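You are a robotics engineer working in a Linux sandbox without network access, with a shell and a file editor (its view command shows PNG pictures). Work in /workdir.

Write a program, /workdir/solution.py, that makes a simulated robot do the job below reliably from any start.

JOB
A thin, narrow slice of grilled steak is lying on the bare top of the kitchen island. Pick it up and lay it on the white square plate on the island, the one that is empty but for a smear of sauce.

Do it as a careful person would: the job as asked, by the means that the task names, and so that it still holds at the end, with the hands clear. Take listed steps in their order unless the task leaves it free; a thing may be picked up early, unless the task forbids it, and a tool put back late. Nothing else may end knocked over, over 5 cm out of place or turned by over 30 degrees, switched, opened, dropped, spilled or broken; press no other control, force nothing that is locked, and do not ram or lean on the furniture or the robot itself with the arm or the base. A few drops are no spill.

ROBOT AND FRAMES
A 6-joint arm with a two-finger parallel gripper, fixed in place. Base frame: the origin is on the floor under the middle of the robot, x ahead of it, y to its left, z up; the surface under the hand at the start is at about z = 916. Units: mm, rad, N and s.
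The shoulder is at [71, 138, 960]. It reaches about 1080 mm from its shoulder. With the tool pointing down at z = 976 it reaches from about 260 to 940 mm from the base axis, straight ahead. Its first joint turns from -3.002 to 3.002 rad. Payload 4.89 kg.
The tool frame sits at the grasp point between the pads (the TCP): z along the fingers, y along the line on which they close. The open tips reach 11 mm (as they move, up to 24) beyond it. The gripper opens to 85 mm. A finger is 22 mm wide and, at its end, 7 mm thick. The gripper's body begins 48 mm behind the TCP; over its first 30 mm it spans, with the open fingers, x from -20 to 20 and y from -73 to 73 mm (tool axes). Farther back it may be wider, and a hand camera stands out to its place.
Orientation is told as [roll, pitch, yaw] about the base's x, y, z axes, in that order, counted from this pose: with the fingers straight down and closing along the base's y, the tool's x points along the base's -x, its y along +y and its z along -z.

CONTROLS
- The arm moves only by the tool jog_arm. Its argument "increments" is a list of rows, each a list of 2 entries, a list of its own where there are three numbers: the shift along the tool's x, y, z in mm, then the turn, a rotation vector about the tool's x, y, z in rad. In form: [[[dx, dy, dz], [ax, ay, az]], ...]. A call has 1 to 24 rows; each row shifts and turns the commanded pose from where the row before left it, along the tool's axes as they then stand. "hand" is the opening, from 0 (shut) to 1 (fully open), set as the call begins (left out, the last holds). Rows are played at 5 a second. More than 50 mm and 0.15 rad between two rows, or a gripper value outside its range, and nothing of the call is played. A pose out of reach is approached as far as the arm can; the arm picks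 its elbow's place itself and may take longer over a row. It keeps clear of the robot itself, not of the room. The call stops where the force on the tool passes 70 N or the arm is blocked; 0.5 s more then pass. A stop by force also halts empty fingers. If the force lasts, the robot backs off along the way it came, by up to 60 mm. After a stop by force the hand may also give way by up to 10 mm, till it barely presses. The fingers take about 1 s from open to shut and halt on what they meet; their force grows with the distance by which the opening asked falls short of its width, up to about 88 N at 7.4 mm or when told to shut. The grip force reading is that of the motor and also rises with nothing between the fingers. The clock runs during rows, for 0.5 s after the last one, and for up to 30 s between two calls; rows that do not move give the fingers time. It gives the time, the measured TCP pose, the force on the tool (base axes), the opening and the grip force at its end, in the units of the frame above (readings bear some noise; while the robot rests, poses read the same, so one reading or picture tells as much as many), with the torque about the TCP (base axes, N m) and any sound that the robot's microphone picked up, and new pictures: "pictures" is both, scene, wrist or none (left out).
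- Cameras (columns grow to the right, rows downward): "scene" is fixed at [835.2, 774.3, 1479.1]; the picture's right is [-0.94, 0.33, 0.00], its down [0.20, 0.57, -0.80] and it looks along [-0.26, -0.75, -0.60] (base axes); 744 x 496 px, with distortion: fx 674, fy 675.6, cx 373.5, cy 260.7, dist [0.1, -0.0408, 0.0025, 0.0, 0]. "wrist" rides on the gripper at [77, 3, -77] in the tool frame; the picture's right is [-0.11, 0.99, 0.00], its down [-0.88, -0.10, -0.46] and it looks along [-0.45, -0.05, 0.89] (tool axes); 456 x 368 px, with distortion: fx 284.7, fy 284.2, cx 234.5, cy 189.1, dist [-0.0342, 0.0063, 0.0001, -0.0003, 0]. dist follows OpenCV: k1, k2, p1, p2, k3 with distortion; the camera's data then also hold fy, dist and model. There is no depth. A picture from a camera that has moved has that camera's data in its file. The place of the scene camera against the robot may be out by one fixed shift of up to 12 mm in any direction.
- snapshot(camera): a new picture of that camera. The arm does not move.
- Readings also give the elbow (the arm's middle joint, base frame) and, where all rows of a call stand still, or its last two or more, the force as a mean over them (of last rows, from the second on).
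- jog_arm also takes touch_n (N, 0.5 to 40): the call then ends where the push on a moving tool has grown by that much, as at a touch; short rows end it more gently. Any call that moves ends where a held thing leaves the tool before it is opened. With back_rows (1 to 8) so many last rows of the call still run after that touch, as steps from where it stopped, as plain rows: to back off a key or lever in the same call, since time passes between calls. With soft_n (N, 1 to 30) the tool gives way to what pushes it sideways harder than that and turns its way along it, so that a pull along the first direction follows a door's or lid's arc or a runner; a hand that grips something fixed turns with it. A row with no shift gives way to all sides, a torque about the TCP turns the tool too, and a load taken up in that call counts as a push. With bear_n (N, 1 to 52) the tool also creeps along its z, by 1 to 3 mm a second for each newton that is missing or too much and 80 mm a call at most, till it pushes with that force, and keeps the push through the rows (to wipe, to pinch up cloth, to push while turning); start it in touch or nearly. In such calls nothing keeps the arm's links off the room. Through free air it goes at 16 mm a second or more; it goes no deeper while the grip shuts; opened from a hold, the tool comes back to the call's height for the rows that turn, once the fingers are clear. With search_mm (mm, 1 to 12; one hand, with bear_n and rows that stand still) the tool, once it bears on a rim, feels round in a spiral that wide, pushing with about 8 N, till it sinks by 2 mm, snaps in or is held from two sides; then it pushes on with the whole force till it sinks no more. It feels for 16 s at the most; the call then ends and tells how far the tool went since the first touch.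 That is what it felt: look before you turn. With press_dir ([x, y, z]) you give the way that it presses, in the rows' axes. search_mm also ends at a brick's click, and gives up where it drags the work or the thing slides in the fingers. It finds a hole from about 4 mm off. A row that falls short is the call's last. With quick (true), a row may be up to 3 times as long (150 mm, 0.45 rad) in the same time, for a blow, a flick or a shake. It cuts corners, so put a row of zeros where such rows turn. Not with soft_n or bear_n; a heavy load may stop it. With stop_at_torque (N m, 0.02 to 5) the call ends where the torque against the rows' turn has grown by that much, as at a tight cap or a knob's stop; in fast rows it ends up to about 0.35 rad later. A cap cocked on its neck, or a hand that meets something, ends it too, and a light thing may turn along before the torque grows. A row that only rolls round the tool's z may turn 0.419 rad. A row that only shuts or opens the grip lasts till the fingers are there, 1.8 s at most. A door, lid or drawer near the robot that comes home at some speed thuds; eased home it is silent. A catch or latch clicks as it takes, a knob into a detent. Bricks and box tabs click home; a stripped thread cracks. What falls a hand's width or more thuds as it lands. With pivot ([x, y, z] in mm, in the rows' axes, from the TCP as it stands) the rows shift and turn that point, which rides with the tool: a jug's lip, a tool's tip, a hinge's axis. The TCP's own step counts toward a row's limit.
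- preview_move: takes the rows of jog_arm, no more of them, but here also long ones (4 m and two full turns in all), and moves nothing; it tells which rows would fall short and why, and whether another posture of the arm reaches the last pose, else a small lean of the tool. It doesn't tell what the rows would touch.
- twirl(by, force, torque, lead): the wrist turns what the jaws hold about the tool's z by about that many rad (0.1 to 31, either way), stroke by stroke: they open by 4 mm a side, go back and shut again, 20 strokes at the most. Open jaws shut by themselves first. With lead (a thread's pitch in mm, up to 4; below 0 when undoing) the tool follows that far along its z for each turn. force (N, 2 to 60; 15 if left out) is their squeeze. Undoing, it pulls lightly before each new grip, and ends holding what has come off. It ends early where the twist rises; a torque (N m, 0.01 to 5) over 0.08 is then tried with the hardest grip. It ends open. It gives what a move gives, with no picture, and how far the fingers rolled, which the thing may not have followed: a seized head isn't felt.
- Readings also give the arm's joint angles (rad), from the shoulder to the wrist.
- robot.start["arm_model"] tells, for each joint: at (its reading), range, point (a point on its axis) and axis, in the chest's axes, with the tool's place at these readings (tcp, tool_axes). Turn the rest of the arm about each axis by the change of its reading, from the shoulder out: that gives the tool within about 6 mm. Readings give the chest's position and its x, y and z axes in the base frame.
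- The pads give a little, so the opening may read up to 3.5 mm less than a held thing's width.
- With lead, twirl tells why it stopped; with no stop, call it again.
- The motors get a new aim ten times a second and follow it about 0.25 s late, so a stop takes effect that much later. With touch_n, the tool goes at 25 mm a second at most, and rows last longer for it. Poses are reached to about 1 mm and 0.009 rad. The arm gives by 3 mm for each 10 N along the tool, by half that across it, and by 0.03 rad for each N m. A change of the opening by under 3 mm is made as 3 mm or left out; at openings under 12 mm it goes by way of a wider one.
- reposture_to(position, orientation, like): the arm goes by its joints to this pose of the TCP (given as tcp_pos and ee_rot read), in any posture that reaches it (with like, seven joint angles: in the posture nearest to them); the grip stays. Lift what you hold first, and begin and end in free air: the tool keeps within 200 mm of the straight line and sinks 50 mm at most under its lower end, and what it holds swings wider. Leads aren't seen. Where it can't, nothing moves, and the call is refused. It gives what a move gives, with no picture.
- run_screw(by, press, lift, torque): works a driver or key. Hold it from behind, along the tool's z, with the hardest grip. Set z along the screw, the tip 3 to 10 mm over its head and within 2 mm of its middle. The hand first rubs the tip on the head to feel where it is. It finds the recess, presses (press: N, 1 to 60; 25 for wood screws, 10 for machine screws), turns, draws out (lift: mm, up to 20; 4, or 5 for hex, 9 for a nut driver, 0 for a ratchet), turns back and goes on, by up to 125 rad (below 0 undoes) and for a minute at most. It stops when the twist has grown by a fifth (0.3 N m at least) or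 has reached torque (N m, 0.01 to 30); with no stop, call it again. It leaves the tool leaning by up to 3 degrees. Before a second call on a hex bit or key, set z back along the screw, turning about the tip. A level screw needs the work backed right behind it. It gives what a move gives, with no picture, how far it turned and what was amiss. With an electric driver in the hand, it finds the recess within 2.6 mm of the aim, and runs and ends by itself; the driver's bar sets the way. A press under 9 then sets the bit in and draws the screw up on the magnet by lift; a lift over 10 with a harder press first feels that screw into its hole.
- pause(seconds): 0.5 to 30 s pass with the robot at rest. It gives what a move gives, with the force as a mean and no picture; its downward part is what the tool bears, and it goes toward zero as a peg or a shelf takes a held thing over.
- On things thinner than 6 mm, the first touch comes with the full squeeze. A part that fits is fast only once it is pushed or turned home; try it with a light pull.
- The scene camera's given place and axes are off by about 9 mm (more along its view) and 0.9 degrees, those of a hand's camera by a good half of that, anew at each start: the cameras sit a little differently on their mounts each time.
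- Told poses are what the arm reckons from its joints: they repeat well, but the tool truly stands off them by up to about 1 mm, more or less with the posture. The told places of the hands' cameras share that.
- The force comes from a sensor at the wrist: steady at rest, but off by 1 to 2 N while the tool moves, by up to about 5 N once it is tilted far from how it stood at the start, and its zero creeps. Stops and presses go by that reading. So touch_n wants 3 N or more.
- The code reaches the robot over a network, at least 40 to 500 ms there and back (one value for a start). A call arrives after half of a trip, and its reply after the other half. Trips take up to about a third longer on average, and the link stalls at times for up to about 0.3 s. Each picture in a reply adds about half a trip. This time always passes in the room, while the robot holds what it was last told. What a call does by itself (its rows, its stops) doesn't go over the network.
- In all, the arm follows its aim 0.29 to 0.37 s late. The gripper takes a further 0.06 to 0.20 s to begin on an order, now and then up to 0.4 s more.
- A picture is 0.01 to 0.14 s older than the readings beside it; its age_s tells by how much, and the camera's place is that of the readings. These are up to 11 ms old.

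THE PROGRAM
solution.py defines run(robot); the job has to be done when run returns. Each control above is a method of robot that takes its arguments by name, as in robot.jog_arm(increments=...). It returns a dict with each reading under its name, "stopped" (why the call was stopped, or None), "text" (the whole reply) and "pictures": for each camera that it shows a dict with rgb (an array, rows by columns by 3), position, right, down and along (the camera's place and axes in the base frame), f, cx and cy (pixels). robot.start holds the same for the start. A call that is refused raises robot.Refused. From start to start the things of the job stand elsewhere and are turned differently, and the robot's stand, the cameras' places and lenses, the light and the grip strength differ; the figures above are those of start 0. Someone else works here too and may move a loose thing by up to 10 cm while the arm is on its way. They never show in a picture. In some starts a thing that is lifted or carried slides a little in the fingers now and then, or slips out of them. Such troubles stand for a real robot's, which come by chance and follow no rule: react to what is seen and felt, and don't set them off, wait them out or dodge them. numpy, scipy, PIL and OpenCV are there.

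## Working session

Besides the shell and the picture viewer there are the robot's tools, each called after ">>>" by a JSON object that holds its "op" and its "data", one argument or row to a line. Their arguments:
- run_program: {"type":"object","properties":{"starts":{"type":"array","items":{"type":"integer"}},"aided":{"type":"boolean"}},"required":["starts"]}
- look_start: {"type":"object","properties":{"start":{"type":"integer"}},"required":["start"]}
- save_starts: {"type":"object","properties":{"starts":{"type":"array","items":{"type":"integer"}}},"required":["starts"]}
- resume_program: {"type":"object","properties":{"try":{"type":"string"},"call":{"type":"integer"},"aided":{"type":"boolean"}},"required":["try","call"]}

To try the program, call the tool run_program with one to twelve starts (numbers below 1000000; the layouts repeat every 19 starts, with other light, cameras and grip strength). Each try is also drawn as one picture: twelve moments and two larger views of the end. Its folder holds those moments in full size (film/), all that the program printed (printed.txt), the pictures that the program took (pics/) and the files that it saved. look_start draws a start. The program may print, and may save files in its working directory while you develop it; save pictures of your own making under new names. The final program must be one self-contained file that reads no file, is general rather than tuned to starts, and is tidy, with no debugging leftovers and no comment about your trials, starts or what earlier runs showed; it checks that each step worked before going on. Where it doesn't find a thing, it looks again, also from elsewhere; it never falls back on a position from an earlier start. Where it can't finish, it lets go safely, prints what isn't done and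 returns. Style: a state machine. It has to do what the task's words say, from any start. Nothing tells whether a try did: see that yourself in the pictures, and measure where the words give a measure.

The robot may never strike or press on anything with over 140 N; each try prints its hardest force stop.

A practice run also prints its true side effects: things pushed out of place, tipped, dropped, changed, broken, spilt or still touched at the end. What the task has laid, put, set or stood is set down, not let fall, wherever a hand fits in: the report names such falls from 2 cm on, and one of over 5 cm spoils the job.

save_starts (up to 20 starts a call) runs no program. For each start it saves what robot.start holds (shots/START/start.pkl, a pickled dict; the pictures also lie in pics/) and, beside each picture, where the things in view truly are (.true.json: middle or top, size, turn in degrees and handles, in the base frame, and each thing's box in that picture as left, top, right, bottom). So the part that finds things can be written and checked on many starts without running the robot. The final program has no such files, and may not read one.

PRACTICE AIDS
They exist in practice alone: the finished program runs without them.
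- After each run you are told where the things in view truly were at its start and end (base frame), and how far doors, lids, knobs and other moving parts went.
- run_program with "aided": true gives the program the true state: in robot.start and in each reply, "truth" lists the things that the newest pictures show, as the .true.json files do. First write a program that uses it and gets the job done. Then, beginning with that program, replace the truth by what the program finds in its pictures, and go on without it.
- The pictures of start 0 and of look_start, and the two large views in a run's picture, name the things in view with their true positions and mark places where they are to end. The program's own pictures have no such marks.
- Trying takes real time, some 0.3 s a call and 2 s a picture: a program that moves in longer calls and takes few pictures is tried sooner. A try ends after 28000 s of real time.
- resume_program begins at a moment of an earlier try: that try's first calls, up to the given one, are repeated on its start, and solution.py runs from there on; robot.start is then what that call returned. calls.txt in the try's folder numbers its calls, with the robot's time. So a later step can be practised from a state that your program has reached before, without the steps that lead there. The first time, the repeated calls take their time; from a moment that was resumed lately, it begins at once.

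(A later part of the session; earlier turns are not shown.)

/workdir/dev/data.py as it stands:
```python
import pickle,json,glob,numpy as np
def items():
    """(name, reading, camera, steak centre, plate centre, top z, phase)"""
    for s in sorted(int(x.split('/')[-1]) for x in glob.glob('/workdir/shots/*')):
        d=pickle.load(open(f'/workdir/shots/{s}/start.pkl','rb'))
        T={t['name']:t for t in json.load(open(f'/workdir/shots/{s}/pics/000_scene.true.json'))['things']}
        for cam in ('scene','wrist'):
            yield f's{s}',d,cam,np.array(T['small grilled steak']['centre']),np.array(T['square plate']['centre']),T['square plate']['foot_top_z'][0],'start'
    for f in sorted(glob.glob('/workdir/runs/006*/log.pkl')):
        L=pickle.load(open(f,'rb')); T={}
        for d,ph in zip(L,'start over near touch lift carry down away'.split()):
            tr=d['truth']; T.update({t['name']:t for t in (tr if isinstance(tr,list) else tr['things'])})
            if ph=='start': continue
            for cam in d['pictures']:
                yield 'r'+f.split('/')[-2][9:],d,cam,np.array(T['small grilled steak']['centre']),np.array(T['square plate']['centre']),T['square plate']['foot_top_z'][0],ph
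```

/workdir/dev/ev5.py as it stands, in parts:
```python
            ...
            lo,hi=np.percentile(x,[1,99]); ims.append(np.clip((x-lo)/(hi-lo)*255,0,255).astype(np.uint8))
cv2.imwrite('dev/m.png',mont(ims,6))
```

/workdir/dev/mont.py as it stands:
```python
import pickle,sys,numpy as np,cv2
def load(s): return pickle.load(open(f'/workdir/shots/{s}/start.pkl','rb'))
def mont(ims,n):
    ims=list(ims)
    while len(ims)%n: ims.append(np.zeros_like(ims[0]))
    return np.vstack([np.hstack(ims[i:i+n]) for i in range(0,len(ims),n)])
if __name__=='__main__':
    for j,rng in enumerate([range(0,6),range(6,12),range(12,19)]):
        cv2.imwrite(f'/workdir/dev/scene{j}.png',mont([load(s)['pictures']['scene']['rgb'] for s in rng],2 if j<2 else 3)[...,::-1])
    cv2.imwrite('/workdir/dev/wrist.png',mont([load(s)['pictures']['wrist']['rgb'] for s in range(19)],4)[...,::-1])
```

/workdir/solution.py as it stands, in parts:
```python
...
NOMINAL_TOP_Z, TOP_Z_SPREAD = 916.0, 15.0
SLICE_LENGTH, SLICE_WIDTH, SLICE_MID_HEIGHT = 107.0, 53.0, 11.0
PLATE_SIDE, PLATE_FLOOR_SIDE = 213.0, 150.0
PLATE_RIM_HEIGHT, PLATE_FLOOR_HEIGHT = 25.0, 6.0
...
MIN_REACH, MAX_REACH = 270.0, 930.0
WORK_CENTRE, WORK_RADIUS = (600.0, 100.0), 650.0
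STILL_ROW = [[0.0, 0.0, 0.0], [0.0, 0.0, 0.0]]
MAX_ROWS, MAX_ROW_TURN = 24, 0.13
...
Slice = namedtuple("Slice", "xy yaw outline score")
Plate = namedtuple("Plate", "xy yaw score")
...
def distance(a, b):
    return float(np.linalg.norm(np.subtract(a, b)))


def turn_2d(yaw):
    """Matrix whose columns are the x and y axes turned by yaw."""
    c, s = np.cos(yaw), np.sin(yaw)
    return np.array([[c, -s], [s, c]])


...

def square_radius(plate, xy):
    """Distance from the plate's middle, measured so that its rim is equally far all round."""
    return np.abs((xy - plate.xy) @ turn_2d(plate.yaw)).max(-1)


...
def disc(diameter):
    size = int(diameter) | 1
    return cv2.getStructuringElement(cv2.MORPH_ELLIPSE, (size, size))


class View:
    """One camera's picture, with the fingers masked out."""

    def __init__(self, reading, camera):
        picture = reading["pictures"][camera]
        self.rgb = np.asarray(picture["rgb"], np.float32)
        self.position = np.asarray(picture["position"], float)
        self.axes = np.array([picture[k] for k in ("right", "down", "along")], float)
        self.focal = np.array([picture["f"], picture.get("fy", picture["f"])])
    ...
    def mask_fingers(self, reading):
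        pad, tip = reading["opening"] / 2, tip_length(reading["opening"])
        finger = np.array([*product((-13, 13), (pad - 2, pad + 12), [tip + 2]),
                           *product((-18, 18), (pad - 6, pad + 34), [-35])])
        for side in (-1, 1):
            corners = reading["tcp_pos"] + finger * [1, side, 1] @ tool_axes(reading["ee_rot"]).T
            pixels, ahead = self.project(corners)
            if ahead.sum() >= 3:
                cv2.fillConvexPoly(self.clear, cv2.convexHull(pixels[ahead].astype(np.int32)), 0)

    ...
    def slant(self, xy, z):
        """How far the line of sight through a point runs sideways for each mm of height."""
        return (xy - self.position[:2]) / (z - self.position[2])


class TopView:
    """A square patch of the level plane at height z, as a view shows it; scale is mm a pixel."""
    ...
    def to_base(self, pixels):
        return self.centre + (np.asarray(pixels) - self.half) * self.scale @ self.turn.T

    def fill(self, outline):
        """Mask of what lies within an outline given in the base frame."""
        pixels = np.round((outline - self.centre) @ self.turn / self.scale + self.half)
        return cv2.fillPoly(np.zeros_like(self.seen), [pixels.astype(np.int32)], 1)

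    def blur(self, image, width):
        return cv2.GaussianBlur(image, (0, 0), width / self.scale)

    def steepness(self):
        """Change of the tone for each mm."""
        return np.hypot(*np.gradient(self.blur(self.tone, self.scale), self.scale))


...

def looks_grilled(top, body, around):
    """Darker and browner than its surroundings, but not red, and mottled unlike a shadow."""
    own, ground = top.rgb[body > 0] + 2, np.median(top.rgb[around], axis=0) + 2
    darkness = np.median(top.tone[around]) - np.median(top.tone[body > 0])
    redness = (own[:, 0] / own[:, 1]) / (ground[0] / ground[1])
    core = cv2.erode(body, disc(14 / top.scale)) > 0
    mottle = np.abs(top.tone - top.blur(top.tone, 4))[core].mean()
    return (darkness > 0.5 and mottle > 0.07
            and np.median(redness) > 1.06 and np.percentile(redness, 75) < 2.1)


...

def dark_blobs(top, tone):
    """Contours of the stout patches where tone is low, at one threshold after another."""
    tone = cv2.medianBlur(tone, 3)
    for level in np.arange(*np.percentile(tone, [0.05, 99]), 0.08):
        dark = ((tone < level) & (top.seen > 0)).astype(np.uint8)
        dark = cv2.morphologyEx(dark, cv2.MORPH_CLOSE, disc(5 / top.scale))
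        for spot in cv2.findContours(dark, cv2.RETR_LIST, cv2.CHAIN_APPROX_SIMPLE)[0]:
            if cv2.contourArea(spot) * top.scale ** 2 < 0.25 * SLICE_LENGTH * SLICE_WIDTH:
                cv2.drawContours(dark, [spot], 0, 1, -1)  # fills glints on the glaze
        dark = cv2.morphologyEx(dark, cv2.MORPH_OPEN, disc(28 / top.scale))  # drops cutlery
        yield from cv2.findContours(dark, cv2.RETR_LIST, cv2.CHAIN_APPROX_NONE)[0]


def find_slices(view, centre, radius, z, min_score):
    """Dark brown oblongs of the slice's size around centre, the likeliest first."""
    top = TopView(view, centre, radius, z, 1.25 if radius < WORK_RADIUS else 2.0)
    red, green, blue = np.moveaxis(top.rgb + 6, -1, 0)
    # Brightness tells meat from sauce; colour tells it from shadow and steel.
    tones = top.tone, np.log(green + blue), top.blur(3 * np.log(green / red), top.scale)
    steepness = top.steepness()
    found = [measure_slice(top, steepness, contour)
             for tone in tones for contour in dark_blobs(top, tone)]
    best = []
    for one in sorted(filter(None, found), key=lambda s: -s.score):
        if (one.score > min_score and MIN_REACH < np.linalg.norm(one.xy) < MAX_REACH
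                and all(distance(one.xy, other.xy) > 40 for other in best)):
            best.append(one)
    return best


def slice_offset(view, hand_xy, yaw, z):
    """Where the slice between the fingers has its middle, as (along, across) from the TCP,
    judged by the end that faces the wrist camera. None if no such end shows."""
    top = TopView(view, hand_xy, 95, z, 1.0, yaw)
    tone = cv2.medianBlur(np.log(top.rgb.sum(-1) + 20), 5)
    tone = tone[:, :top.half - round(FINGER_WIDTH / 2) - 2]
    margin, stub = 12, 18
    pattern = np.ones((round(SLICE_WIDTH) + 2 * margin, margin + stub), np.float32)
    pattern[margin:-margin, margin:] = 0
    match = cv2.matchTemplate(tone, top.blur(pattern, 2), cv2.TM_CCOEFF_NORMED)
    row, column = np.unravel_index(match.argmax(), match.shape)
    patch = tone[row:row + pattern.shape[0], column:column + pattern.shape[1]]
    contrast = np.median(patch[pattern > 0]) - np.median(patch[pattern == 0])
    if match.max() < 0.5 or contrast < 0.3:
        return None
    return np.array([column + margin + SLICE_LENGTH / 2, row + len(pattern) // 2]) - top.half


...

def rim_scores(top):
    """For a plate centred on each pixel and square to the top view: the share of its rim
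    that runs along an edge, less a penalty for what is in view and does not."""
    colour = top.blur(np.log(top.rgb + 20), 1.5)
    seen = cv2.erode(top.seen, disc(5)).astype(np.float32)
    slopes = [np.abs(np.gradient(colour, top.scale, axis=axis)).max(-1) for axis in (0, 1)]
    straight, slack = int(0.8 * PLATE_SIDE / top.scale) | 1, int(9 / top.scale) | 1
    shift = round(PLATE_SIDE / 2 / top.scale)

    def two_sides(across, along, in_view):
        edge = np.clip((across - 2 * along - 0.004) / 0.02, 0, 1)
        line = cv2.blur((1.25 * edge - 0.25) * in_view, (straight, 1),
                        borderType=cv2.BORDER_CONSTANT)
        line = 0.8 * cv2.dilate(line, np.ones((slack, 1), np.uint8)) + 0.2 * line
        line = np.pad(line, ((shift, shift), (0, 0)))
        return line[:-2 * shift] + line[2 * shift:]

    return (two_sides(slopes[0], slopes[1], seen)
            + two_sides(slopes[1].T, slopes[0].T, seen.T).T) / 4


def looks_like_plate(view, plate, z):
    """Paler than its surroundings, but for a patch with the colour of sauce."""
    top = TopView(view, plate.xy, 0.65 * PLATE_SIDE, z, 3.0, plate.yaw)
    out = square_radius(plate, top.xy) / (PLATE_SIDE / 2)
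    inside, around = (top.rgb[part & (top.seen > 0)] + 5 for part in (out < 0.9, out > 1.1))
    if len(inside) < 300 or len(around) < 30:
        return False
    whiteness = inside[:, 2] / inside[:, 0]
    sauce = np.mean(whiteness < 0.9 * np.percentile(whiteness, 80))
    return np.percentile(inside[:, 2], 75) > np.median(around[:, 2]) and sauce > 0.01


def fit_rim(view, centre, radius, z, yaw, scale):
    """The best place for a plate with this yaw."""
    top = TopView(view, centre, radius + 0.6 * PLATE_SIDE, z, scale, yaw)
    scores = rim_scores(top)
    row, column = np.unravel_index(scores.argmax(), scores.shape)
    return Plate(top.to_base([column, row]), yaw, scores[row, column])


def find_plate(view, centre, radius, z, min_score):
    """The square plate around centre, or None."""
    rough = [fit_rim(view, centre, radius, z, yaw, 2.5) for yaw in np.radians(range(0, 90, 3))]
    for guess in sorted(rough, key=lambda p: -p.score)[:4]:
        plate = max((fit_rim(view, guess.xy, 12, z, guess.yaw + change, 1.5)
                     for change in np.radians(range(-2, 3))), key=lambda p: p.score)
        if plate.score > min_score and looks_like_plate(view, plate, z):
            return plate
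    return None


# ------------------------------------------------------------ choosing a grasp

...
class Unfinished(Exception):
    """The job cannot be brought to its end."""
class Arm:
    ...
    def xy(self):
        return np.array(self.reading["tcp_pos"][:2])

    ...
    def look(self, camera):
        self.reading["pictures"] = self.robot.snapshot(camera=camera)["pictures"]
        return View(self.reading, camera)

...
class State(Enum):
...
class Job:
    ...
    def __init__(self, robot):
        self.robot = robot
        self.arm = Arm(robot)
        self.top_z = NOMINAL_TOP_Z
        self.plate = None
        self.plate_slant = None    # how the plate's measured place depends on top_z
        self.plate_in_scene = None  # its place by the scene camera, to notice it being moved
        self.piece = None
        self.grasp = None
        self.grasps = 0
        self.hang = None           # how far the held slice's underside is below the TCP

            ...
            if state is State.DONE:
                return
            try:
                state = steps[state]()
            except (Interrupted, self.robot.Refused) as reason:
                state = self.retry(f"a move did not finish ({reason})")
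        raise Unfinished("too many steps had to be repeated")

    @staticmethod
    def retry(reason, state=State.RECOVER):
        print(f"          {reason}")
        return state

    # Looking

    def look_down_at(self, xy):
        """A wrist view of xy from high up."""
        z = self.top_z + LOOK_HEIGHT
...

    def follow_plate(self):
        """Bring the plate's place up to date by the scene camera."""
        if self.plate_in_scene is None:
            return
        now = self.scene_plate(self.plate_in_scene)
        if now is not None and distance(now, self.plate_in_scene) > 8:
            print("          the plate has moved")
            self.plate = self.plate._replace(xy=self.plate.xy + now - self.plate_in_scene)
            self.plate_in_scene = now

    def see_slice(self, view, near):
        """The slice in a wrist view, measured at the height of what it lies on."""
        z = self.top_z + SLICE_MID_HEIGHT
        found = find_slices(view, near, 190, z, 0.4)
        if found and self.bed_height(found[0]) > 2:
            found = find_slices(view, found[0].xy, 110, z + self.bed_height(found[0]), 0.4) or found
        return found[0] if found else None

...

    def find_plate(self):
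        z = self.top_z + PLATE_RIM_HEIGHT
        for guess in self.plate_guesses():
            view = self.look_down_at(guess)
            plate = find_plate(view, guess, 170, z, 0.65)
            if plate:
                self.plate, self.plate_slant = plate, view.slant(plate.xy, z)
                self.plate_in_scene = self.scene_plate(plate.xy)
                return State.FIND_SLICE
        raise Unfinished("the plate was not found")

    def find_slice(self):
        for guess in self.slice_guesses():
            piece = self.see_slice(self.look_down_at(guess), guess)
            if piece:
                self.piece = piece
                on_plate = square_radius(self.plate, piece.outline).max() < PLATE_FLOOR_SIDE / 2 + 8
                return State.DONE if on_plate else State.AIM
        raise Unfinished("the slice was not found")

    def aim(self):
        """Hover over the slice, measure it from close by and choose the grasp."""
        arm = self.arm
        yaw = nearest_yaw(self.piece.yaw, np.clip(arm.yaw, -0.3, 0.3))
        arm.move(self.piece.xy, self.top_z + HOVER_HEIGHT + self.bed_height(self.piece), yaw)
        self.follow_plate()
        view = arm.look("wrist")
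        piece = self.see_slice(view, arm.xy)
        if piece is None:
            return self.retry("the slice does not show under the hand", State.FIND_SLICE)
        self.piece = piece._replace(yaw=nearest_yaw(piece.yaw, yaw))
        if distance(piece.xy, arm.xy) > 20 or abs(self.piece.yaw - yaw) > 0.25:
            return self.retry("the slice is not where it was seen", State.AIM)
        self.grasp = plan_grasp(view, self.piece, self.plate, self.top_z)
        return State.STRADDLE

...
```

>>> {"op": "run_program", "data": {
  "starts": [0,3,4,5,6,8,10,11,12,13,14,15]
}}

```text
start 0: the program ran to its end; ended at 46 s after 33 calls; force stops 0; side effects: none; picture: runs/007_start0/film.png
truly, at the start (base frame, mm): small grilled steak middle [531.0, 301.0, 925.0]; square plate middle [712.0, 255.0, 928.0], turned 0.0 degrees; fork middle [400.0, -1.0, 923.0], turned 101.0 degrees; fork middle [388.0, 338.0, 923.0], turned 91.0 degrees; leaf dish middle [731.0, 18.0, 931.0], turned 59.0 degrees; tongs middle [470.0, -219.0, 931.0], turned -55.0 degrees
truly, at the end (base frame, mm): small grilled steak middle [721.0, 251.0, 931.0]; square plate middle [712.0, 255.0, 928.0], turned 0.0 degrees; bottle cap middle [926.0, 157.0, 1117.0], turned -59.0 degrees; leaf dish middle [731.0, 18.0, 931.0], turned 59.0 degrees; barbecue sauce bottle middle [926.0, 157.0, 1020.0], turned -59.0 degrees; fork middle [388.0, 338.0, 923.0], turned 91.0 degrees; fork middle [400.0, -1.0, 923.0], turned 101.0 degrees; cork stopper middle [998.0, 179.0, 931.0], turned -136.0 degrees
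   0.0 s  FIND_PLATE
   4.7 s  FIND_SLICE
   9.0 s  AIM
  11.4 s  STRADDLE
  19.1 s  GRIP
  25.2 s  LIFT
  27.2 s  CARRY
  31.6 s  CARRY
  31.6 s  SET_DOWN
  36.1 s  RELEASE
  41.2 s  FIND_PLATE
  44.6 s  FIND_SLICE
  44.6 s  DONE
Done: the slice lies on the plate and the hand is clear.

start 3: the program ran to its end; ended at 53 s after 34 calls; force stops 0; side effects: none; picture: runs/007_start3/film.png
truly, at the start (base frame, mm): small grilled steak middle [497.0, 355.0, 916.0]; square plate middle [736.0, 391.0, 919.0], turned -115.0 degrees; tongs middle [505.0, -187.0, 921.0], turned -49.0 degrees; fork middle [361.0, 26.0, 914.0], turned 62.0 degrees; leaf dish middle [748.0, 136.0, 922.0], turned -28.0 degrees; raw steak middle [800.0, -140.0, 921.0]; bottle cap middle [919.0, 186.0, 1108.0], turned -20.0 degrees; steel meat tray middle [861.0, -141.0, 913.0], turned -1.0 degrees
truly, at the end (base frame, mm): small grilled steak middle [733.0, 389.0, 922.0]; square plate middle [736.0, 391.0, 919.0], turned -115.0 degrees; bottle cap middle [919.0, 186.0, 1108.0], turned -20.0 degrees; fork middle [386.0, 367.0, 914.0], turned 53.0 degrees; leaf dish middle [748.0, 136.0, 922.0], turned -28.0 degrees; barbecue sauce bottle middle [919.0, 186.0, 1010.0], turned -20.0 degrees; cork stopper middle [969.0, 253.0, 921.0], turned -133.0 degrees
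   0.0 s  FIND_PLATE
   5.7 s  FIND_SLICE
  10.9 s  AIM
  13.4 s  STRADDLE
  21.7 s  GRIP
  30.8 s  LIFT
  32.9 s  CARRY
  37.9 s  CARRY
  37.9 s  SET_DOWN
  42.5 s  RELEASE
  48.0 s  FIND_PLATE
  51.1 s  FIND_SLICE
  51.1 s  DONE
Done: the slice lies on the plate and the hand is clear.

start 4: the program ran to its end; ended at 55 s after 34 calls; force stops 0; side effects: none; picture: runs/007_start4/film.png
truly, at the start (base frame, mm): small grilled steak middle [553.0, 342.0, 922.0]; square plate middle [744.0, 360.0, 925.0], turned -2.0 degrees; tongs middle [514.0, -102.0, 927.0], turned 11.0 degrees; fork middle [416.0, 46.0, 919.0], turned 91.0 degrees; raw steak middle [809.0, -180.0, 927.0]; leaf dish middle [759.0, 68.0, 928.0], turned -13.0 degrees; steel meat tray middle [870.0, -187.0, 919.0], turned -7.0 degrees; raw steak middle [933.0, -193.0, 927.0]
truly, at the end (base frame, mm): small grilled steak middle [746.0, 360.0, 928.0]; square plate middle [744.0, 360.0, 925.0], turned -2.0 degrees; fork middle [415.0, 410.0, 919.0], turned 70.0 degrees; barbecue sauce bottle middle [907.0, 157.0, 1016.0], turned 6.0 degrees; leaf dish middle [759.0, 68.0, 928.0], turned -13.0 degrees
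   0.0 s  FIND_PLATE
   8.3 s  FIND_SLICE
  13.3 s  AIM
  16.8 s  STRADDLE
  25.0 s  GRIP
  32.2 s  LIFT
  34.4 s  CARRY
  39.1 s  CARRY
  39.1 s  SET_DOWN
  44.0 s  RELEASE
  49.4 s  FIND_PLATE
  53.0 s  FIND_SLICE
  53.0 s  DONE
Done: the slice lies on the plate and the hand is clear.

start 5: the program ran to its end; ended at 50 s after 35 calls; force stops 0; side effects: none; picture: runs/007_start5/film.png
truly, at the start (base frame, mm): small grilled steak middle [468.0, 392.0, 927.0]; square plate middle [694.0, 423.0, 930.0], turned 90.0 degrees; fork middle [345.0, 386.0, 924.0], turned 79.0 degrees; fork middle [345.0, 158.0, 924.0], turned 84.0 degrees
truly, at the end (base frame, mm): small grilled steak middle [692.0, 430.0, 933.0]; square plate middle [694.0, 423.0, 930.0], turned 90.0 degrees; bottle cap middle [868.0, 317.0, 1119.0], turned -53.0 degrees; barbecue sauce bottle middle [868.0, 317.0, 1021.0], turned -53.0 degrees; fork middle [345.0, 386.0, 924.0], turned 79.0 degrees; leaf dish middle [705.0, 108.0, 933.0], turned 14.0 degrees; cork stopper middle [947.0, 331.0, 932.0], turned -128.0 degrees
   0.0 s  FIND_PLATE
   5.6 s  FIND_SLICE
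  10.4 s  AIM
  12.8 s  STRADDLE
  20.2 s  GRIP
  28.5 s  LIFT
  30.7 s  CARRY
  35.5 s  CARRY
  35.5 s  SET_DOWN
  40.1 s  RELEASE
  45.1 s  FIND_PLATE
  48.4 s  FIND_SLICE
  48.4 s  DONE
Done: the slice lies on the plate and the hand is clear.

start 6: the program ran to its end; ended at 52 s after 33 calls; force stops 0; side effects: none; picture: runs/007_start6/film.png
truly, at the start (base frame, mm): small grilled steak middle [564.0, 369.0, 924.0]; square plate middle [755.0, 375.0, 927.0], turned 81.0 degrees; tongs middle [642.0, -116.0, 929.0], turned 15.0 degrees; fork middle [438.0, 112.0, 921.0], turned 107.0 degrees
truly, at the end (base frame, mm): small grilled steak middle [769.0, 370.0, 930.0]; square plate middle [755.0, 375.0, 927.0], turned 81.0 degrees; bottle cap middle [957.0, 200.0, 1116.0], turned -64.0 degrees; fork middle [450.0, 412.0, 921.0], turned 147.0 degrees; barbecue sauce bottle middle [957.0, 200.0, 1018.0], turned -64.0 degrees; leaf dish middle [802.0, 106.0, 930.0], turned -43.0 degrees; fork middle [438.0, 112.0, 921.0], turned 107.0 degrees; cork stopper middle [1042.0, 294.0, 929.0], turned -130.0 degrees
   0.0 s  FIND_PLATE
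   6.5 s  FIND_SLICE
  11.3 s  AIM
  14.2 s  STRADDLE
  22.2 s  GRIP
  29.1 s  LIFT
  31.2 s  CARRY
  36.0 s  CARRY
  36.0 s  SET_DOWN
  40.9 s  RELEASE
  46.4 s  FIND_PLATE
  50.0 s  FIND_SLICE
  50.0 s  DONE
Done: the slice lies on the plate and the hand is clear.

start 8: the program ran to its end; ended at 50 s after 35 calls; force stops 0; side effects: none; picture: runs/007_start8/film.png
truly, at the start (base frame, mm): small grilled steak middle [499.0, 393.0, 930.0]; square plate middle [690.0, 431.0, 933.0], turned 109.0 degrees; tongs middle [595.0, -72.0, 935.0], turned 30.0 degrees; raw steak middle [848.0, -71.0, 935.0]; fork middle [403.0, 145.0, 927.0], turned 75.0 degrees; leaf dish middle [792.0, 102.0, 935.0], turned 38.0 degrees
truly, at the end (base frame, mm): small grilled steak middle [694.0, 434.0, 936.0]; square plate middle [690.0, 431.0, 933.0], turned 109.0 degrees; bottle cap middle [897.0, 246.0, 1121.0], turned 29.0 degrees; fork middle [390.0, 348.0, 927.0], turned 79.0 degrees; barbecue sauce bottle middle [897.0, 246.0, 1024.0], turned 29.0 degrees; fork middle [403.0, 145.0, 927.0], turned 75.0 degrees
   0.0 s  FIND_PLATE
   7.4 s  FIND_SLICE
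  11.7 s  AIM
  14.2 s  STRADDLE
  21.2 s  GRIP
  30.0 s  LIFT
  32.0 s  CARRY
  36.2 s  CARRY
  36.2 s  SET_DOWN
  40.5 s  RELEASE
  45.6 s  FIND_PLATE
  48.8 s  FIND_SLICE
  48.8 s  DONE
Done: the slice lies on the plate and the hand is clear.

start 10: the program ran to its end; ended at 44 s after 33 calls; force stops 0; side effects: none; picture: runs/007_start10/film.png
truly, at the start (base frame, mm): small grilled steak middle [529.0, 287.0, 924.0]; square plate middle [726.0, 318.0, 927.0], turned 76.0 degrees; fork middle [437.0, 338.0, 921.0], turned 37.0 degrees; fork middle [385.0, 3.0, 921.0], turned 79.0 degrees; tongs middle [450.0, -156.0, 929.0], turned 28.0 degrees
truly, at the end (base frame, mm): small grilled steak middle [731.0, 323.0, 930.0]; square plate middle [726.0, 318.0, 927.0], turned 76.0 degrees; fork middle [437.0, 338.0, 921.0], turned 37.0 degrees; bottle cap middle [941.0, 33.0, 1115.0], turned -20.0 degrees
   0.0 s  FIND_PLATE
   4.3 s  FIND_SLICE
   8.7 s  AIM
  10.9 s  STRADDLE
  18.1 s  GRIP
  23.9 s  LIFT
  25.8 s  CARRY
  30.0 s  CARRY
  30.0 s  SET_DOWN
  34.4 s  RELEASE
  39.5 s  FIND_PLATE
  42.6 s  FIND_SLICE
  42.6 s  DONE
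Done: the slice lies on the plate and the hand is clear.

start 11: the program ran to its end; ended at 47 s after 33 calls; force stops 0; side effects: none; picture: runs/007_start11/film.png
truly, at the start (base frame, mm): small grilled steak middle [554.0, 380.0, 927.0]; square plate middle [714.0, 319.0, 930.0], turned -3.0 degrees; tongs middle [497.0, -161.0, 932.0], turned -56.0 degrees; raw steak middle [828.0, -133.0, 933.0]; fork middle [427.0, 124.0, 925.0], turned 129.0 degrees; steel meat tray middle [890.0, -137.0, 925.0], turned -5.0 degrees
truly, at the end (base frame, mm): small grilled steak middle [720.0, 321.0, 933.0]; square plate middle [714.0, 319.0, 930.0], turned -3.0 degrees; bottle cap middle [892.0, 213.0, 1119.0], turned -37.0 degrees; barbecue sauce bottle middle [892.0, 213.0, 1021.0], turned -37.0 degrees; fork middle [441.0, 432.0, 925.0], turned 116.0 degrees; leaf dish middle [824.0, 117.0, 933.0], turned 21.0 degrees; fork middle [427.0, 124.0, 925.0], turned 129.0 degrees
   0.0 s  FIND_PLATE
   7.4 s  FIND_SLICE
  11.7 s  AIM
  14.3 s  STRADDLE
  21.7 s  GRIP
  26.4 s  LIFT
  28.5 s  CARRY
  32.5 s  CARRY
  32.5 s  SET_DOWN
  36.9 s  RELEASE
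  42.2 s  FIND_PLATE
  45.6 s  FIND_SLICE
  45.6 s  DONE
Done: the slice lies on the plate and the hand is clear.

start 12: the program ran to its end; ended at 45 s after 33 calls; force stops 0; side effects: none; picture: runs/007_start12/film.png
truly, at the start (base frame, mm): small grilled steak middle [507.0, 360.0, 915.0]; square plate middle [742.0, 396.0, 918.0], turned 99.0 degrees; fork middle [372.0, 327.0, 913.0], turned 65.0 degrees; fork middle [402.0, 102.0, 913.0], turned 94.0 degrees
truly, at the end (base frame, mm): small grilled steak middle [745.0, 394.0, 921.0]; square plate middle [742.0, 396.0, 918.0], turned 99.0 degrees; bottle cap middle [884.0, 224.0, 1107.0], turned -67.0 degrees; barbecue sauce bottle middle [884.0, 224.0, 1010.0], turned -67.0 degrees; fork middle [372.0, 327.0, 913.0], turned 65.0 degrees; leaf dish middle [793.0, 112.0, 921.0], turned -6.0 degrees; cork stopper middle [979.0, 257.0, 921.0], turned -133.0 degrees
   0.0 s  FIND_PLATE
   5.0 s  FIND_SLICE
   8.9 s  AIM
  11.1 s  STRADDLE
  18.6 s  GRIP
  24.6 s  LIFT
  26.6 s  CARRY
  31.2 s  CARRY
  31.2 s  SET_DOWN
  35.5 s  RELEASE
  40.7 s  FIND_PLATE
  43.8 s  FIND_SLICE
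  43.8 s  DONE
Done: the slice lies on the plate and the hand is clear.

start 13: the program ran to its end; ended at 43 s after 34 calls; force stops 0; side effects: none; picture: runs/007_start13/film.png
truly, at the start (base frame, mm): small grilled steak middle [457.0, 467.0, 929.0]; square plate middle [645.0, 458.0, 932.0], turned 16.0 degrees; tongs middle [543.0, -54.0, 935.0], turned 24.0 degrees; raw steak middle [809.0, 5.0, 935.0]; fork middle [348.0, 228.0, 927.0], turned 98.0 degrees; steel meat tray middle [871.0, 11.0, 927.0], turned 5.0 degrees; leaf dish middle [764.0, 189.0, 935.0], turned 37.0 degrees
truly, at the end (base frame, mm): small grilled steak middle [647.0, 453.0, 936.0]; square plate middle [645.0, 458.0, 932.0], turned 16.0 degrees; bottle cap middle [892.0, 309.0, 1121.0], turned -34.0 degrees; fork middle [308.0, 488.0, 927.0], turned 108.0 degrees; fork middle [348.0, 228.0, 927.0], turned 98.0 degrees; barbecue sauce bottle middle [892.0, 309.0, 1024.0], turned -34.0 degrees; leaf dish middle [764.0, 189.0, 935.0], turned 37.0 degrees; cork stopper middle [937.0, 414.0, 935.0], turned -127.0 degrees
   0.0 s  FIND_PLATE
   6.7 s  FIND_SLICE
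  10.8 s  AIM
  12.8 s  STRADDLE
  19.3 s  GRIP
  24.5 s  LIFT
  26.4 s  CARRY
  30.1 s  CARRY
  30.1 s  SET_DOWN
  33.9 s  RELEASE
  38.8 s  FIND_PLATE
  41.8 s  FIND_SLICE
  41.8 s  DONE
Done: the slice lies on the plate and the hand is clear.

start 14: the program ran to its end; ended at 46 s after 34 calls; force stops 0; side effects: none; picture: runs/007_start14/film.png
truly, at the start (base frame, mm): small grilled steak middle [551.0, 358.0, 930.0]; square plate middle [735.0, 397.0, 933.0], turned -163.0 degrees; fork middle [445.0, 387.0, 928.0], turned 66.0 degrees; fork middle [446.0, 71.0, 928.0], turned 147.0 degrees; leaf dish middle [801.0, 144.0, 936.0], turned -8.0 degrees; tongs middle [562.0, -81.0, 936.0], turned 54.0 degrees; bottle cap middle [933.0, 223.0, 1122.0], turned -61.0 degrees
truly, at the end (base frame, mm): small grilled steak middle [735.0, 396.0, 936.0]; square plate middle [735.0, 397.0, 933.0], turned -163.0 degrees; fork middle [445.0, 387.0, 928.0], turned 66.0 degrees; bottle cap middle [933.0, 223.0, 1122.0], turned -61.0 degrees; barbecue sauce bottle middle [933.0, 223.0, 1025.0], turned -61.0 degrees; leaf dish middle [801.0, 144.0, 936.0], turned -8.0 degrees
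   0.0 s  FIND_PLATE
   5.2 s  FIND_SLICE
   9.4 s  AIM
  11.9 s  STRADDLE
  19.1 s  GRIP
  25.2 s  LIFT
  27.3 s  CARRY
  31.7 s  CARRY
  31.7 s  SET_DOWN
  36.1 s  RELEASE
  41.3 s  FIND_PLATE
  44.7 s  FIND_SLICE
  44.7 s  DONE
Done: the slice lies on the plate and the hand is clear.

start 15: the program ran to its end; ended at 48 s after 33 calls; force stops 0; side effects: none; picture: runs/007_start15/film.png
truly, at the start (base frame, mm): small grilled steak middle [513.0, 356.0, 919.0]; square plate middle [684.0, 363.0, 922.0], turned -91.0 degrees; tongs middle [497.0, -107.0, 925.0], turned -43.0 degrees; fork middle [416.0, 118.0, 917.0], turned 86.0 degrees; leaf dish middle [773.0, 50.0, 925.0], turned -35.0 degrees; raw steak middle [812.0, -142.0, 925.0]
truly, at the end (base frame, mm): small grilled steak middle [690.0, 358.0, 925.0]; square plate middle [684.0, 363.0, 922.0], turned -91.0 degrees; bottle cap middle [891.0, 224.0, 1111.0], turned 14.0 degrees; fork middle [410.0, 367.0, 917.0], turned 68.0 degrees; barbecue sauce bottle middle [891.0, 224.0, 1014.0], turned 14.0 degrees; fork middle [416.0, 118.0, 917.0], turned 86.0 degrees; leaf dish middle [773.0, 50.0, 925.0], turned -35.0 degrees
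   0.0 s  FIND_PLATE
   6.1 s  FIND_SLICE
  10.4 s  AIM
  13.6 s  STRADDLE
  21.3 s  GRIP
  27.8 s  LIFT
  29.8 s  CARRY
  34.0 s  CARRY
  34.0 s  SET_DOWN
  38.3 s  RELEASE
  43.2 s  FIND_PLATE
  46.4 s  FIND_SLICE
  46.4 s  DONE
Done: the slice lies on the plate and the hand is clear.
```

```bash
cd /workdir; cp solution.py dev/v1.py; cat > dev/ev7.py <<'E'
import sys,time
sys.path.insert(0,'/workdir/dev');sys.path.insert(0,'/workdir')
from solution import *
from data import items
from mont import mont
ims=[]
W={('s6','scene'),('s50','wrist'),('s63','wrist'),('s72','scene'),('s9','scene'),('s43','scene'),('s41','scene'),('s60','scene'),('s19','scene')}
for n,d,cam,c,p,zt,ph in items():
    if (n,cam) not in W: continue
    v=View(d,cam)
    S=find_slices(v,WORK_CENTRE,WORK_RADIUS,927,.15) if cam=='scene' else find_slices(v,np.array(d['tcp_pos'][:2])+[150,0],400,927,.15)
    for x in S:
        top=TopView(v,x.xy,100,927,1.); im=top.rgb.astype(np.uint8).copy()
        cv2.polylines(im,[np.round((x.outline-x.xy)+top.half).astype(np.int32)],True,(0,255,255)); cv2.putText(im,'%s%s %.2f'%(n,cam[0],x.score),(2,12),0,.45,(255,255,255)); ims.append(im)
    if n=='s60':
        P=max((fit_rim(v,p[:2],60,941,y,2.5) for y in np.radians(range(0,90,3))),key=lambda q:q.score); print(P,looks_like_plate(v,P,941))
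        top = TopView(v, P.xy, 0.65 * PLATE_SIDE, 941, 3.0, P.yaw); out=square_radius(P,top.xy)/106.5
        i=top.rgb[out<.9]+5; print(np.percentile(i[:,2]/i[:,0],[1,5,20,50,80]),np.percentile(i[:,2],75),np.median(top.rgb[out>1.1][:,2]))
cv2.imwrite('dev/m.png',mont(ims,7)[...,::-1])
E
python dev/ev7.py
```

```text
Plate(xy=array([719.79573556, 430.60846302]), yaw=np.float64(1.1519173063162575), score=np.float32(0.57182837)) True
[0.66258872 0.68693416 0.71608545 0.77128828 0.92334322] 189.73047 81.112305
```

View /workdir/dev/m.png

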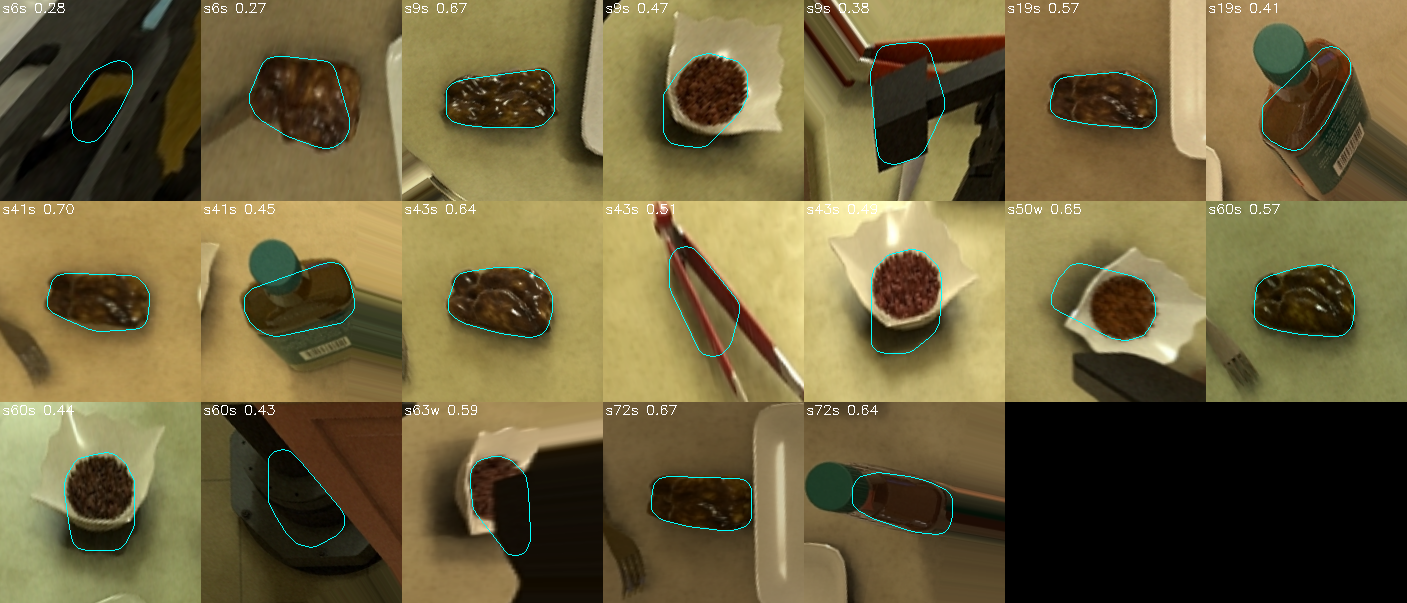

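```bash
cd /workdir; python - <<'E'
s=open('solution.py').read()
def between(a,b,new):
    global s
    i=s.index(a); j=s.index(b,i); s=s[:i]+new+s[j:]
def rep(a,b):
    global s
    assert s.count(a)==1,a
    s=s.replace(a,b)
between('def looks_grilled','def dark_blobs','''def looks_grilled(top, piece):
    """Whether a shape stands out from a pale ground and is, from end to end, dark,
    brown but not red, and mottled unlike a shadow."""
    body = top.fill(piece.outline)
    fringe = cv2.dilate(body, disc(6 / top.scale))
    if top.seen[fringe > body].mean() < 0.9:
        return False
    around = (cv2.dilate(body, disc(36 / top.scale)) > fringe) & (top.seen > 0)
    darkness = np.percentile(top.tone[around], 60) - top.tone
    redness = (top.rgb[..., 0] + 2) / (top.rgb[..., 1] + 2)
    redness = redness / np.percentile(redness[around], 40)
    if (np.percentile(redness[body > 0], 75) > 2.1
            or np.percentile(darkness[around], 65) > 0.45 * np.median(darkness[body > 0])):
        return False
    mottle = np.abs(top.tone - top.blur(top.tone, 4))
    core = cv2.erode(body, disc(14 / top.scale)) > 0
    thirds = np.array_split(np.argsort(top.xy[core] @ turn_2d(piece.yaw)[:, 0]), 3)
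    return all(np.median(darkness[core][third]) > 0.4 and np.median(redness[core][third]) > 1.09
               and mottle[core][third].mean() > 0.06 for third in thirds)


def measure_slice(top, steepness, contour):
    """The Slice that a blob would be, scored by size and crispness; None if misshapen."""
    short, long = np.sort(cv2.minAreaRect(contour)[1]) * top.scale
    if not (0.77 < long / SLICE_LENGTH < 1.35 and 0.7 < short / SLICE_WIDTH < 1.6
            and long > 1.25 * short
            and cv2.contourArea(contour) * top.scale ** 2 > 0.7 * long * short):
        return None
    sharpness = np.minimum(steepness[contour[:, 0, 1], contour[:, 0, 0]] / 0.12, 1).mean()
    misfit = (np.log(long / SLICE_LENGTH) / 0.14) ** 2 + (np.log(short / SLICE_WIDTH) / 0.35) ** 2
    hull = cv2.convexHull(contour)
    moments = cv2.moments(hull)
    middle = np.array([moments["m10"], moments["m01"]]) / moments["m00"]
    yaw = 0.5 * np.arctan2(2 * moments["mu11"], moments["mu20"] - moments["mu02"])
    return Slice(top.to_base(middle), yaw, top.to_base(hull[:, 0]), sharpness * np.exp(-misfit / 2))


''')
rep('''                and all(distance(one.xy, other.xy) > 40 for other in best)):
''','''                and all(distance(one.xy, other.xy) > 40 for other in best)
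                and looks_grilled(top, one)):
''')
rep('''product((-13, 13), (pad - 2, pad + 12), [tip + 2])''','''product((-14, 14), (pad - 4, pad + 14), [tip + 2])''')
between('def rim_scores','def looks_like_plate','''def rim_scores(top):
    """For a plate centred on each pixel and square to the top view: the share of its rim
    that runs along an edge, less a penalty for what is in view and does not."""
    short, straight, slack = (int(mm / top.scale) | 1 for mm in (16, 0.8 * PLATE_SIDE, 9))
    shift = round(PLATE_SIDE / 2 / top.scale)

    def two_sides(colour, seen):
        across, along = (np.abs(cv2.blur(slope, (short, 1))).max(-1)
                         for slope in np.gradient(colour, top.scale, axis=(0, 1)))
        edge = np.clip((across - 3 * along - 0.003) / 0.012, 0, 1)
        line = cv2.blur((1.25 * edge - 0.25) * seen, (straight, 1), borderType=cv2.BORDER_CONSTANT)
        line = 0.8 * cv2.dilate(line, np.ones((slack, 1), np.uint8)) + 0.2 * line
        line = np.pad(line, ((shift, shift), (0, 0)))
        return line[:-2 * shift] + line[2 * shift:]

    images = top.blur(np.log(top.rgb + 20), 1.5), cv2.erode(top.seen, disc(5))
    return (two_sides(*images) + two_sides(*map(cv2.transpose, images)).T) / 4


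''')
between('def fit_rim','# ------------------------------------------------------------ choosing','''def fit_rim(view, centre, radius, z, yaw, scale):
    """The best place within reach for a plate with this yaw."""
    top = TopView(view, centre, radius + 0.6 * PLATE_SIDE, z, scale, yaw)
    scores = rim_scores(top) * within_reach(top.xy)
    row, column = np.unravel_index(scores.argmax(), scores.shape)
    return Plate(top.to_base([column, row]), yaw, scores[row, column])


def find_plates(view, centre, radius, z, min_score):
    """Square plates around centre, the likeliest first."""
    rough = [fit_rim(view, centre, radius, z, yaw, 2.5) for yaw in np.radians(range(0, 90, 3))]
    fine = [max((fit_rim(view, guess.xy, 12, z, guess.yaw + change, 1.5)
                 for change in np.radians(range(-2, 3))), key=lambda plate: plate.score)
            for guess in best_of(rough, 0.8 * min_score, lambda p: looks_like_plate(view, p, z))]
    return best_of(fine, min_score, lambda p: looks_like_plate(view, p, z))


''')
between('''    best = []
    for one in sorted(filter(None, found)''','def slice_offset','''    found = [piece for piece in found if piece and within_reach(piece.xy)]
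    return best_of(found, min_score, lambda piece: looks_grilled(top, piece))


''')
rep('''def square_radius(''','''def within_reach(xy):
    reach = np.linalg.norm(xy, axis=-1)
    return (reach > MIN_REACH) & (reach < MAX_REACH)


def square_radius(''')
rep('''class View:''','''def best_of(finds, min_score, passes):
    """The finds that pass the test, best first and one for each place."""
    best = []
    for find in sorted(finds, key=lambda one: -one.score):
        if (find.score > min_score and all(distance(find.xy, other.xy) > 60 for other in best)
                and passes(find)):
            best.append(find)
    return best


class View:''')
between('''    @staticmethod
    def sweep''','    def follow_plate','''    def guesses(self, last, find, height, min_score):
        """Places to look for a thing: where it was last, where the scene camera suggests,
        and failing that all over the arm's reach."""
        if last:
            yield last.xy
        tried = []
        for place in SEARCH_GRID:
            view = self.arm.look("scene")
            for seen in find(view, WORK_CENTRE, WORK_RADIUS, self.top_z + height, min_score)[:2]:
                if all(distance(seen.xy, xy) > 30 for xy in tried):
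                    tried.append(seen.xy)
                    yield seen.xy
            yield np.array(place, float)

    def scene_plate(self, near):
        z = NOMINAL_TOP_Z + PLATE_RIM_HEIGHT
        seen = find_plates(self.arm.look("scene"), near, 140, z, 0.5)
        return seen[0].xy if seen and distance(seen[0].xy, near) < 130 else None

''')
between('    def find_plate(self):','    def aim(self)','''    def find_plate(self):
        z = self.top_z + PLATE_RIM_HEIGHT
        for guess in self.guesses(self.plate, find_plates, PLATE_RIM_HEIGHT, 0.5):
            view = self.look_down_at(guess)
            for plate in find_plates(view, guess, 170, z, 0.65):
                self.plate, self.plate_slant = plate, view.slant(plate.xy, z)
                if distance(plate.xy, guess) > 60:
                    return self.retry("a second look from right above it", State.FIND_PLATE)
                self.plate_in_scene = self.scene_plate(plate.xy)
                return State.FIND_SLICE
        raise Unfinished("the plate was not found")

    def find_slice(self):
        for guess in self.guesses(self.piece, find_slices, SLICE_MID_HEIGHT, 0.15):
            piece = self.see_slice(self.look_down_at(guess), guess)
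            if piece:
                self.piece = piece
                if distance(piece.xy, guess) > 60:
                    return self.retry("a second look from right above it", State.FIND_SLICE)
                on_plate = square_radius(self.plate, piece.outline).max() < PLATE_FLOOR_SIDE / 2 + 8
                return State.DONE if on_plate else State.AIM
        raise Unfinished("the slice was not found")

''')
rep('''STILL_ROW =''','''SEARCH_GRID = [*product([500], (-300, -50, 200, 450)), *product([750], (450, 200, -50, -300))]
STILL_ROW =''')
open('solution.py','w').write(s)
E
cat > dev/ev6.py <<'E'
import sys,time
sys.path.insert(0,'/workdir/dev');sys.path.insert(0,'/workdir')
from solution import *
from data import items
cv2.setNumThreads(1)
np.set_printoptions(precision=2,suppress=True,linewidth=200)
from collections import defaultdict
A=defaultdict(list)
for n,d,cam,c,p,zt,ph in items():
    v=View(d,cam)
    fmt=lambda S,c:' | '.join('e%s s%.2f'%(np.round(x.xy-c[:2]),x.score) for x in S)
    if sys.argv[1]=='slice':
        if ph=='start': S=find_slices(v,WORK_CENTRE,WORK_RADIUS,927,.15) if cam=='scene' else find_slices(v,np.array(d['tcp_pos'][:2])+[150,0],400,927,.3)
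        elif cam=='wrist' and ph in('over','near','away'): S=find_slices(v,c[:2],190,c[2]+2,.15)
        else: continue
        t=c
    else:
        if ph=='start': S=find_plates(v,WORK_CENTRE,WORK_RADIUS,941,.5) if cam=='scene' else find_plates(v,np.array(d['tcp_pos'][:2])+[150,0],250,941,.6)
        elif cam=='scene': S=find_plates(v,p[:2],140,941,.5)
        elif ph in('over','away'): S=find_plates(v,p[:2],170,941,.6)
        else: continue
        t=p
    ok=[distance(x.xy,t[:2])<60 for x in S]
    if (not any(ok) and (ph,cam)!=('start','wrist')) or (ok and not ok[0]) or (not all(ok) and t is c): print(n,cam,ph,fmt(S,t))
    for x,o in zip(S,ok): A[cam,ph,o].append((x.score,distance(x.xy,t[:2])))
for k,v in sorted(A.items()): print(k,len(v),np.percentile(v,[0,5,50,100],axis=0).T.round(2).tolist())
E
(OMP_NUM_THREADS=1 python dev/ev6.py slice > dev/o1 2>&1 & OMP_NUM_THREADS=1 python dev/ev6.py plate > dev/o2 2>&1; wait); cat dev/o1 dev/o2
```

```text
s3 scene start e[-20.  -1.] s0.63 | e[ 408. -166.] s0.25
s10 scene start e[-6. 16.] s0.47 | e[ 244. -273.] s0.35
s43 scene start e[-14.  -4.] s0.64 | e[ -38. -587.] s0.51
s63 wrist start e[ 212. -251.] s0.59
s64 scene start e[-18.  18.] s0.60 | e[  12. -541.] s0.18
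('scene', 'start', False) 4 [[0.18, 0.19, 0.3, 0.51], [366.35, 377.52, 490.79, 588.05]]
('scene', 'start', True) 79 [[0.27, 0.45, 0.62, 0.78], [1.41, 4.8, 15.79, 55.68]]
('wrist', 'away', True) 8 [[0.87, 0.88, 0.91, 0.95], [2.27, 2.28, 4.32, 11.44]]
('wrist', 'near', True) 8 [[0.72, 0.77, 0.87, 0.95], [2.24, 2.26, 4.69, 9.76]]
('wrist', 'over', True) 8 [[0.76, 0.76, 0.81, 0.89], [1.57, 2.14, 4.61, 11.38]]
('wrist', 'start', False) 1 [[0.59, 0.59, 0.59, 0.59], [328.93, 328.93, 328.93, 328.93]]
('wrist', 'start', True) 38 [[0.34, 0.59, 0.78, 0.97], [1.67, 2.47, 9.88, 27.7]]
r7 scene near 
r7 scene lift 
('scene', 'away', True) 8 [[0.8, 0.84, 0.97, 1.0], [7.4, 9.21, 25.32, 37.33]]
('scene', 'carry', True) 8 [[0.54, 0.61, 0.79, 0.84], [8.18, 9.26, 22.9, 37.95]]
('scene', 'lift', True) 7 [[0.53, 0.56, 0.92, 1.0], [9.19, 10.26, 24.06, 38.17]]
('scene', 'near', True) 7 [[0.53, 0.55, 0.92, 1.0], [13.1, 14.81, 24.74, 38.17]]
('scene', 'over', True) 8 [[0.8, 0.81, 0.93, 1.0], [5.32, 7.92, 23.9, 38.17]]
('scene', 'start', False) 32 [[0.5, 0.51, 0.62, 0.74], [238.81, 292.91, 603.85, 797.82]]
('scene', 'start', True) 79 [[0.76, 0.86, 1.0, 1.0], [0.32, 3.79, 16.04, 45.95]]
('wrist', 'away', True) 8 [[0.87, 0.88, 0.95, 1.0], [1.84, 2.46, 7.26, 17.68]]
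('wrist', 'over', True) 8 [[0.75, 0.8, 0.93, 1.0], [3.5, 3.67, 7.76, 17.7]]
('wrist', 'start', False) 1 [[0.65, 0.65, 0.65, 0.65], [398.34, 398.34, 398.34, 398.34]]
('wrist', 'start', True) 14 [[0.61, 0.61, 0.71, 1.0], [2.7, 3.13, 11.36, 27.9]]
```

```bash
cd /workdir; cat > dev/ed.py <<'E'
class Ed:
    def __init__(s,f='/workdir/solution.py'): s.f=f; s.s=open(f).read()
    def between(s,a,b,new):
        i=s.s.index(a); j=s.s.index(b,i); s.s=s.s[:i]+new+s.s[j:]
    def rep(s,a,b):
        assert s.s.count(a)==1,(s.s.count(a),a)
        s.s=s.s.replace(a,b)
    def save(s): open(s.f,'w').write(s.s)
E
PYTHONPATH=dev python - <<'E'
from ed import Ed
e=Ed()
e.between('def looks_like_plate','def find_plates','''def looks_like_plate(view, plate, z):
    """Whether a square is paler than its surroundings, with a patch of sauce on its floor."""
    top = TopView(view, plate.xy, 0.65 * PLATE_SIDE, z, 3.0, plate.yaw)
    out = square_radius(plate, top.xy) / (PLATE_SIDE / 2)
    floor, wall, around = (top.rgb[part & (top.seen > 0)] + 5
                           for part in (out < 0.7, (out > 0.55) & (out < 0.92), out > 1.1))
    if min(len(floor), len(wall), len(around)) < 100:
        return False
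    whiteness = floor[:, 2] / floor[:, 0]
    sauce = np.mean(whiteness < 0.9 * np.percentile(whiteness, 80))
    return np.percentile(wall[:, 2], 70) > 1.05 * np.percentile(around[:, 2], 70) and sauce > 0.03


def fit_rim(view, centre, radius, z, yaw, scale):
    """The best place for a plate with this yaw, within reach and within radius of centre."""
    top = TopView(view, centre, radius + 0.6 * PLATE_SIDE, z, scale, yaw)
    allowed = within_reach(top.xy) & (np.linalg.norm(top.xy - centre, axis=-1) <= radius)
    scores = rim_scores(top) * allowed
    row, column = np.unravel_index(scores.argmax(), scores.shape)
    return Plate(top.to_base([column, row]), yaw, scores[row, column])


''')
e.between('    def scene_plate','    def see_slice','''    def follow_plate(self):
        """Bring the plate's place up to date by what has changed for the scene camera."""
        view, z = self.arm.look("scene"), NOMINAL_TOP_Z + PLATE_RIM_HEIGHT
        before = self.plate_in_scene
        if before is None:
            self.plate_in_scene = next(iter(find_plates(view, self.plate.xy, 70, z, 0.55)), None)
            return
        unmoved = fit_rim(view, before.xy, 6, z, before.yaw, 1.5).score
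        if unmoved > 0.8:
            return
        for now in find_plates(view, before.xy, 130, z, max(0.5, unmoved + 0.15))[:1]:
            print("          the plate has moved")
            self.plate = now._replace(xy=self.plate.xy + now.xy - before.xy)
            self.plate_in_scene = now

''')
e.rep('''                self.plate_in_scene = self.scene_plate(plate.xy)
''','''                self.plate_in_scene = None
                self.follow_plate()
''')
e.save()
E
OMP_NUM_THREADS=1 python dev/ev6.py plate
```

```text
r7 scene near 
r7 scene lift 
('scene', 'away', True) 8 [[0.8, 0.84, 0.97, 1.0], [7.4, 9.21, 25.32, 37.33]]
('scene', 'carry', True) 8 [[0.54, 0.61, 0.79, 0.84], [8.18, 9.26, 22.9, 37.95]]
('scene', 'lift', True) 7 [[0.53, 0.56, 0.92, 1.0], [9.19, 10.26, 24.06, 38.17]]
('scene', 'near', True) 7 [[0.53, 0.55, 0.92, 1.0], [13.1, 14.81, 24.74, 38.17]]
('scene', 'over', True) 8 [[0.8, 0.81, 0.93, 1.0], [5.32, 7.92, 23.9, 38.17]]
('scene', 'start', False) 4 [[0.5, 0.52, 0.62, 0.64], [525.87, 536.08, 601.3, 688.9]]
('scene', 'start', True) 79 [[0.76, 0.86, 1.0, 1.0], [0.32, 3.79, 16.04, 45.95]]
('wrist', 'away', True) 8 [[0.87, 0.88, 0.95, 1.0], [1.84, 2.46, 7.26, 17.68]]
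('wrist', 'over', True) 8 [[0.75, 0.8, 0.93, 1.0], [3.5, 3.67, 7.76, 17.7]]
('wrist', 'start', True) 12 [[0.61, 0.61, 0.69, 1.0], [2.7, 3.06, 11.36, 39.78]]
```

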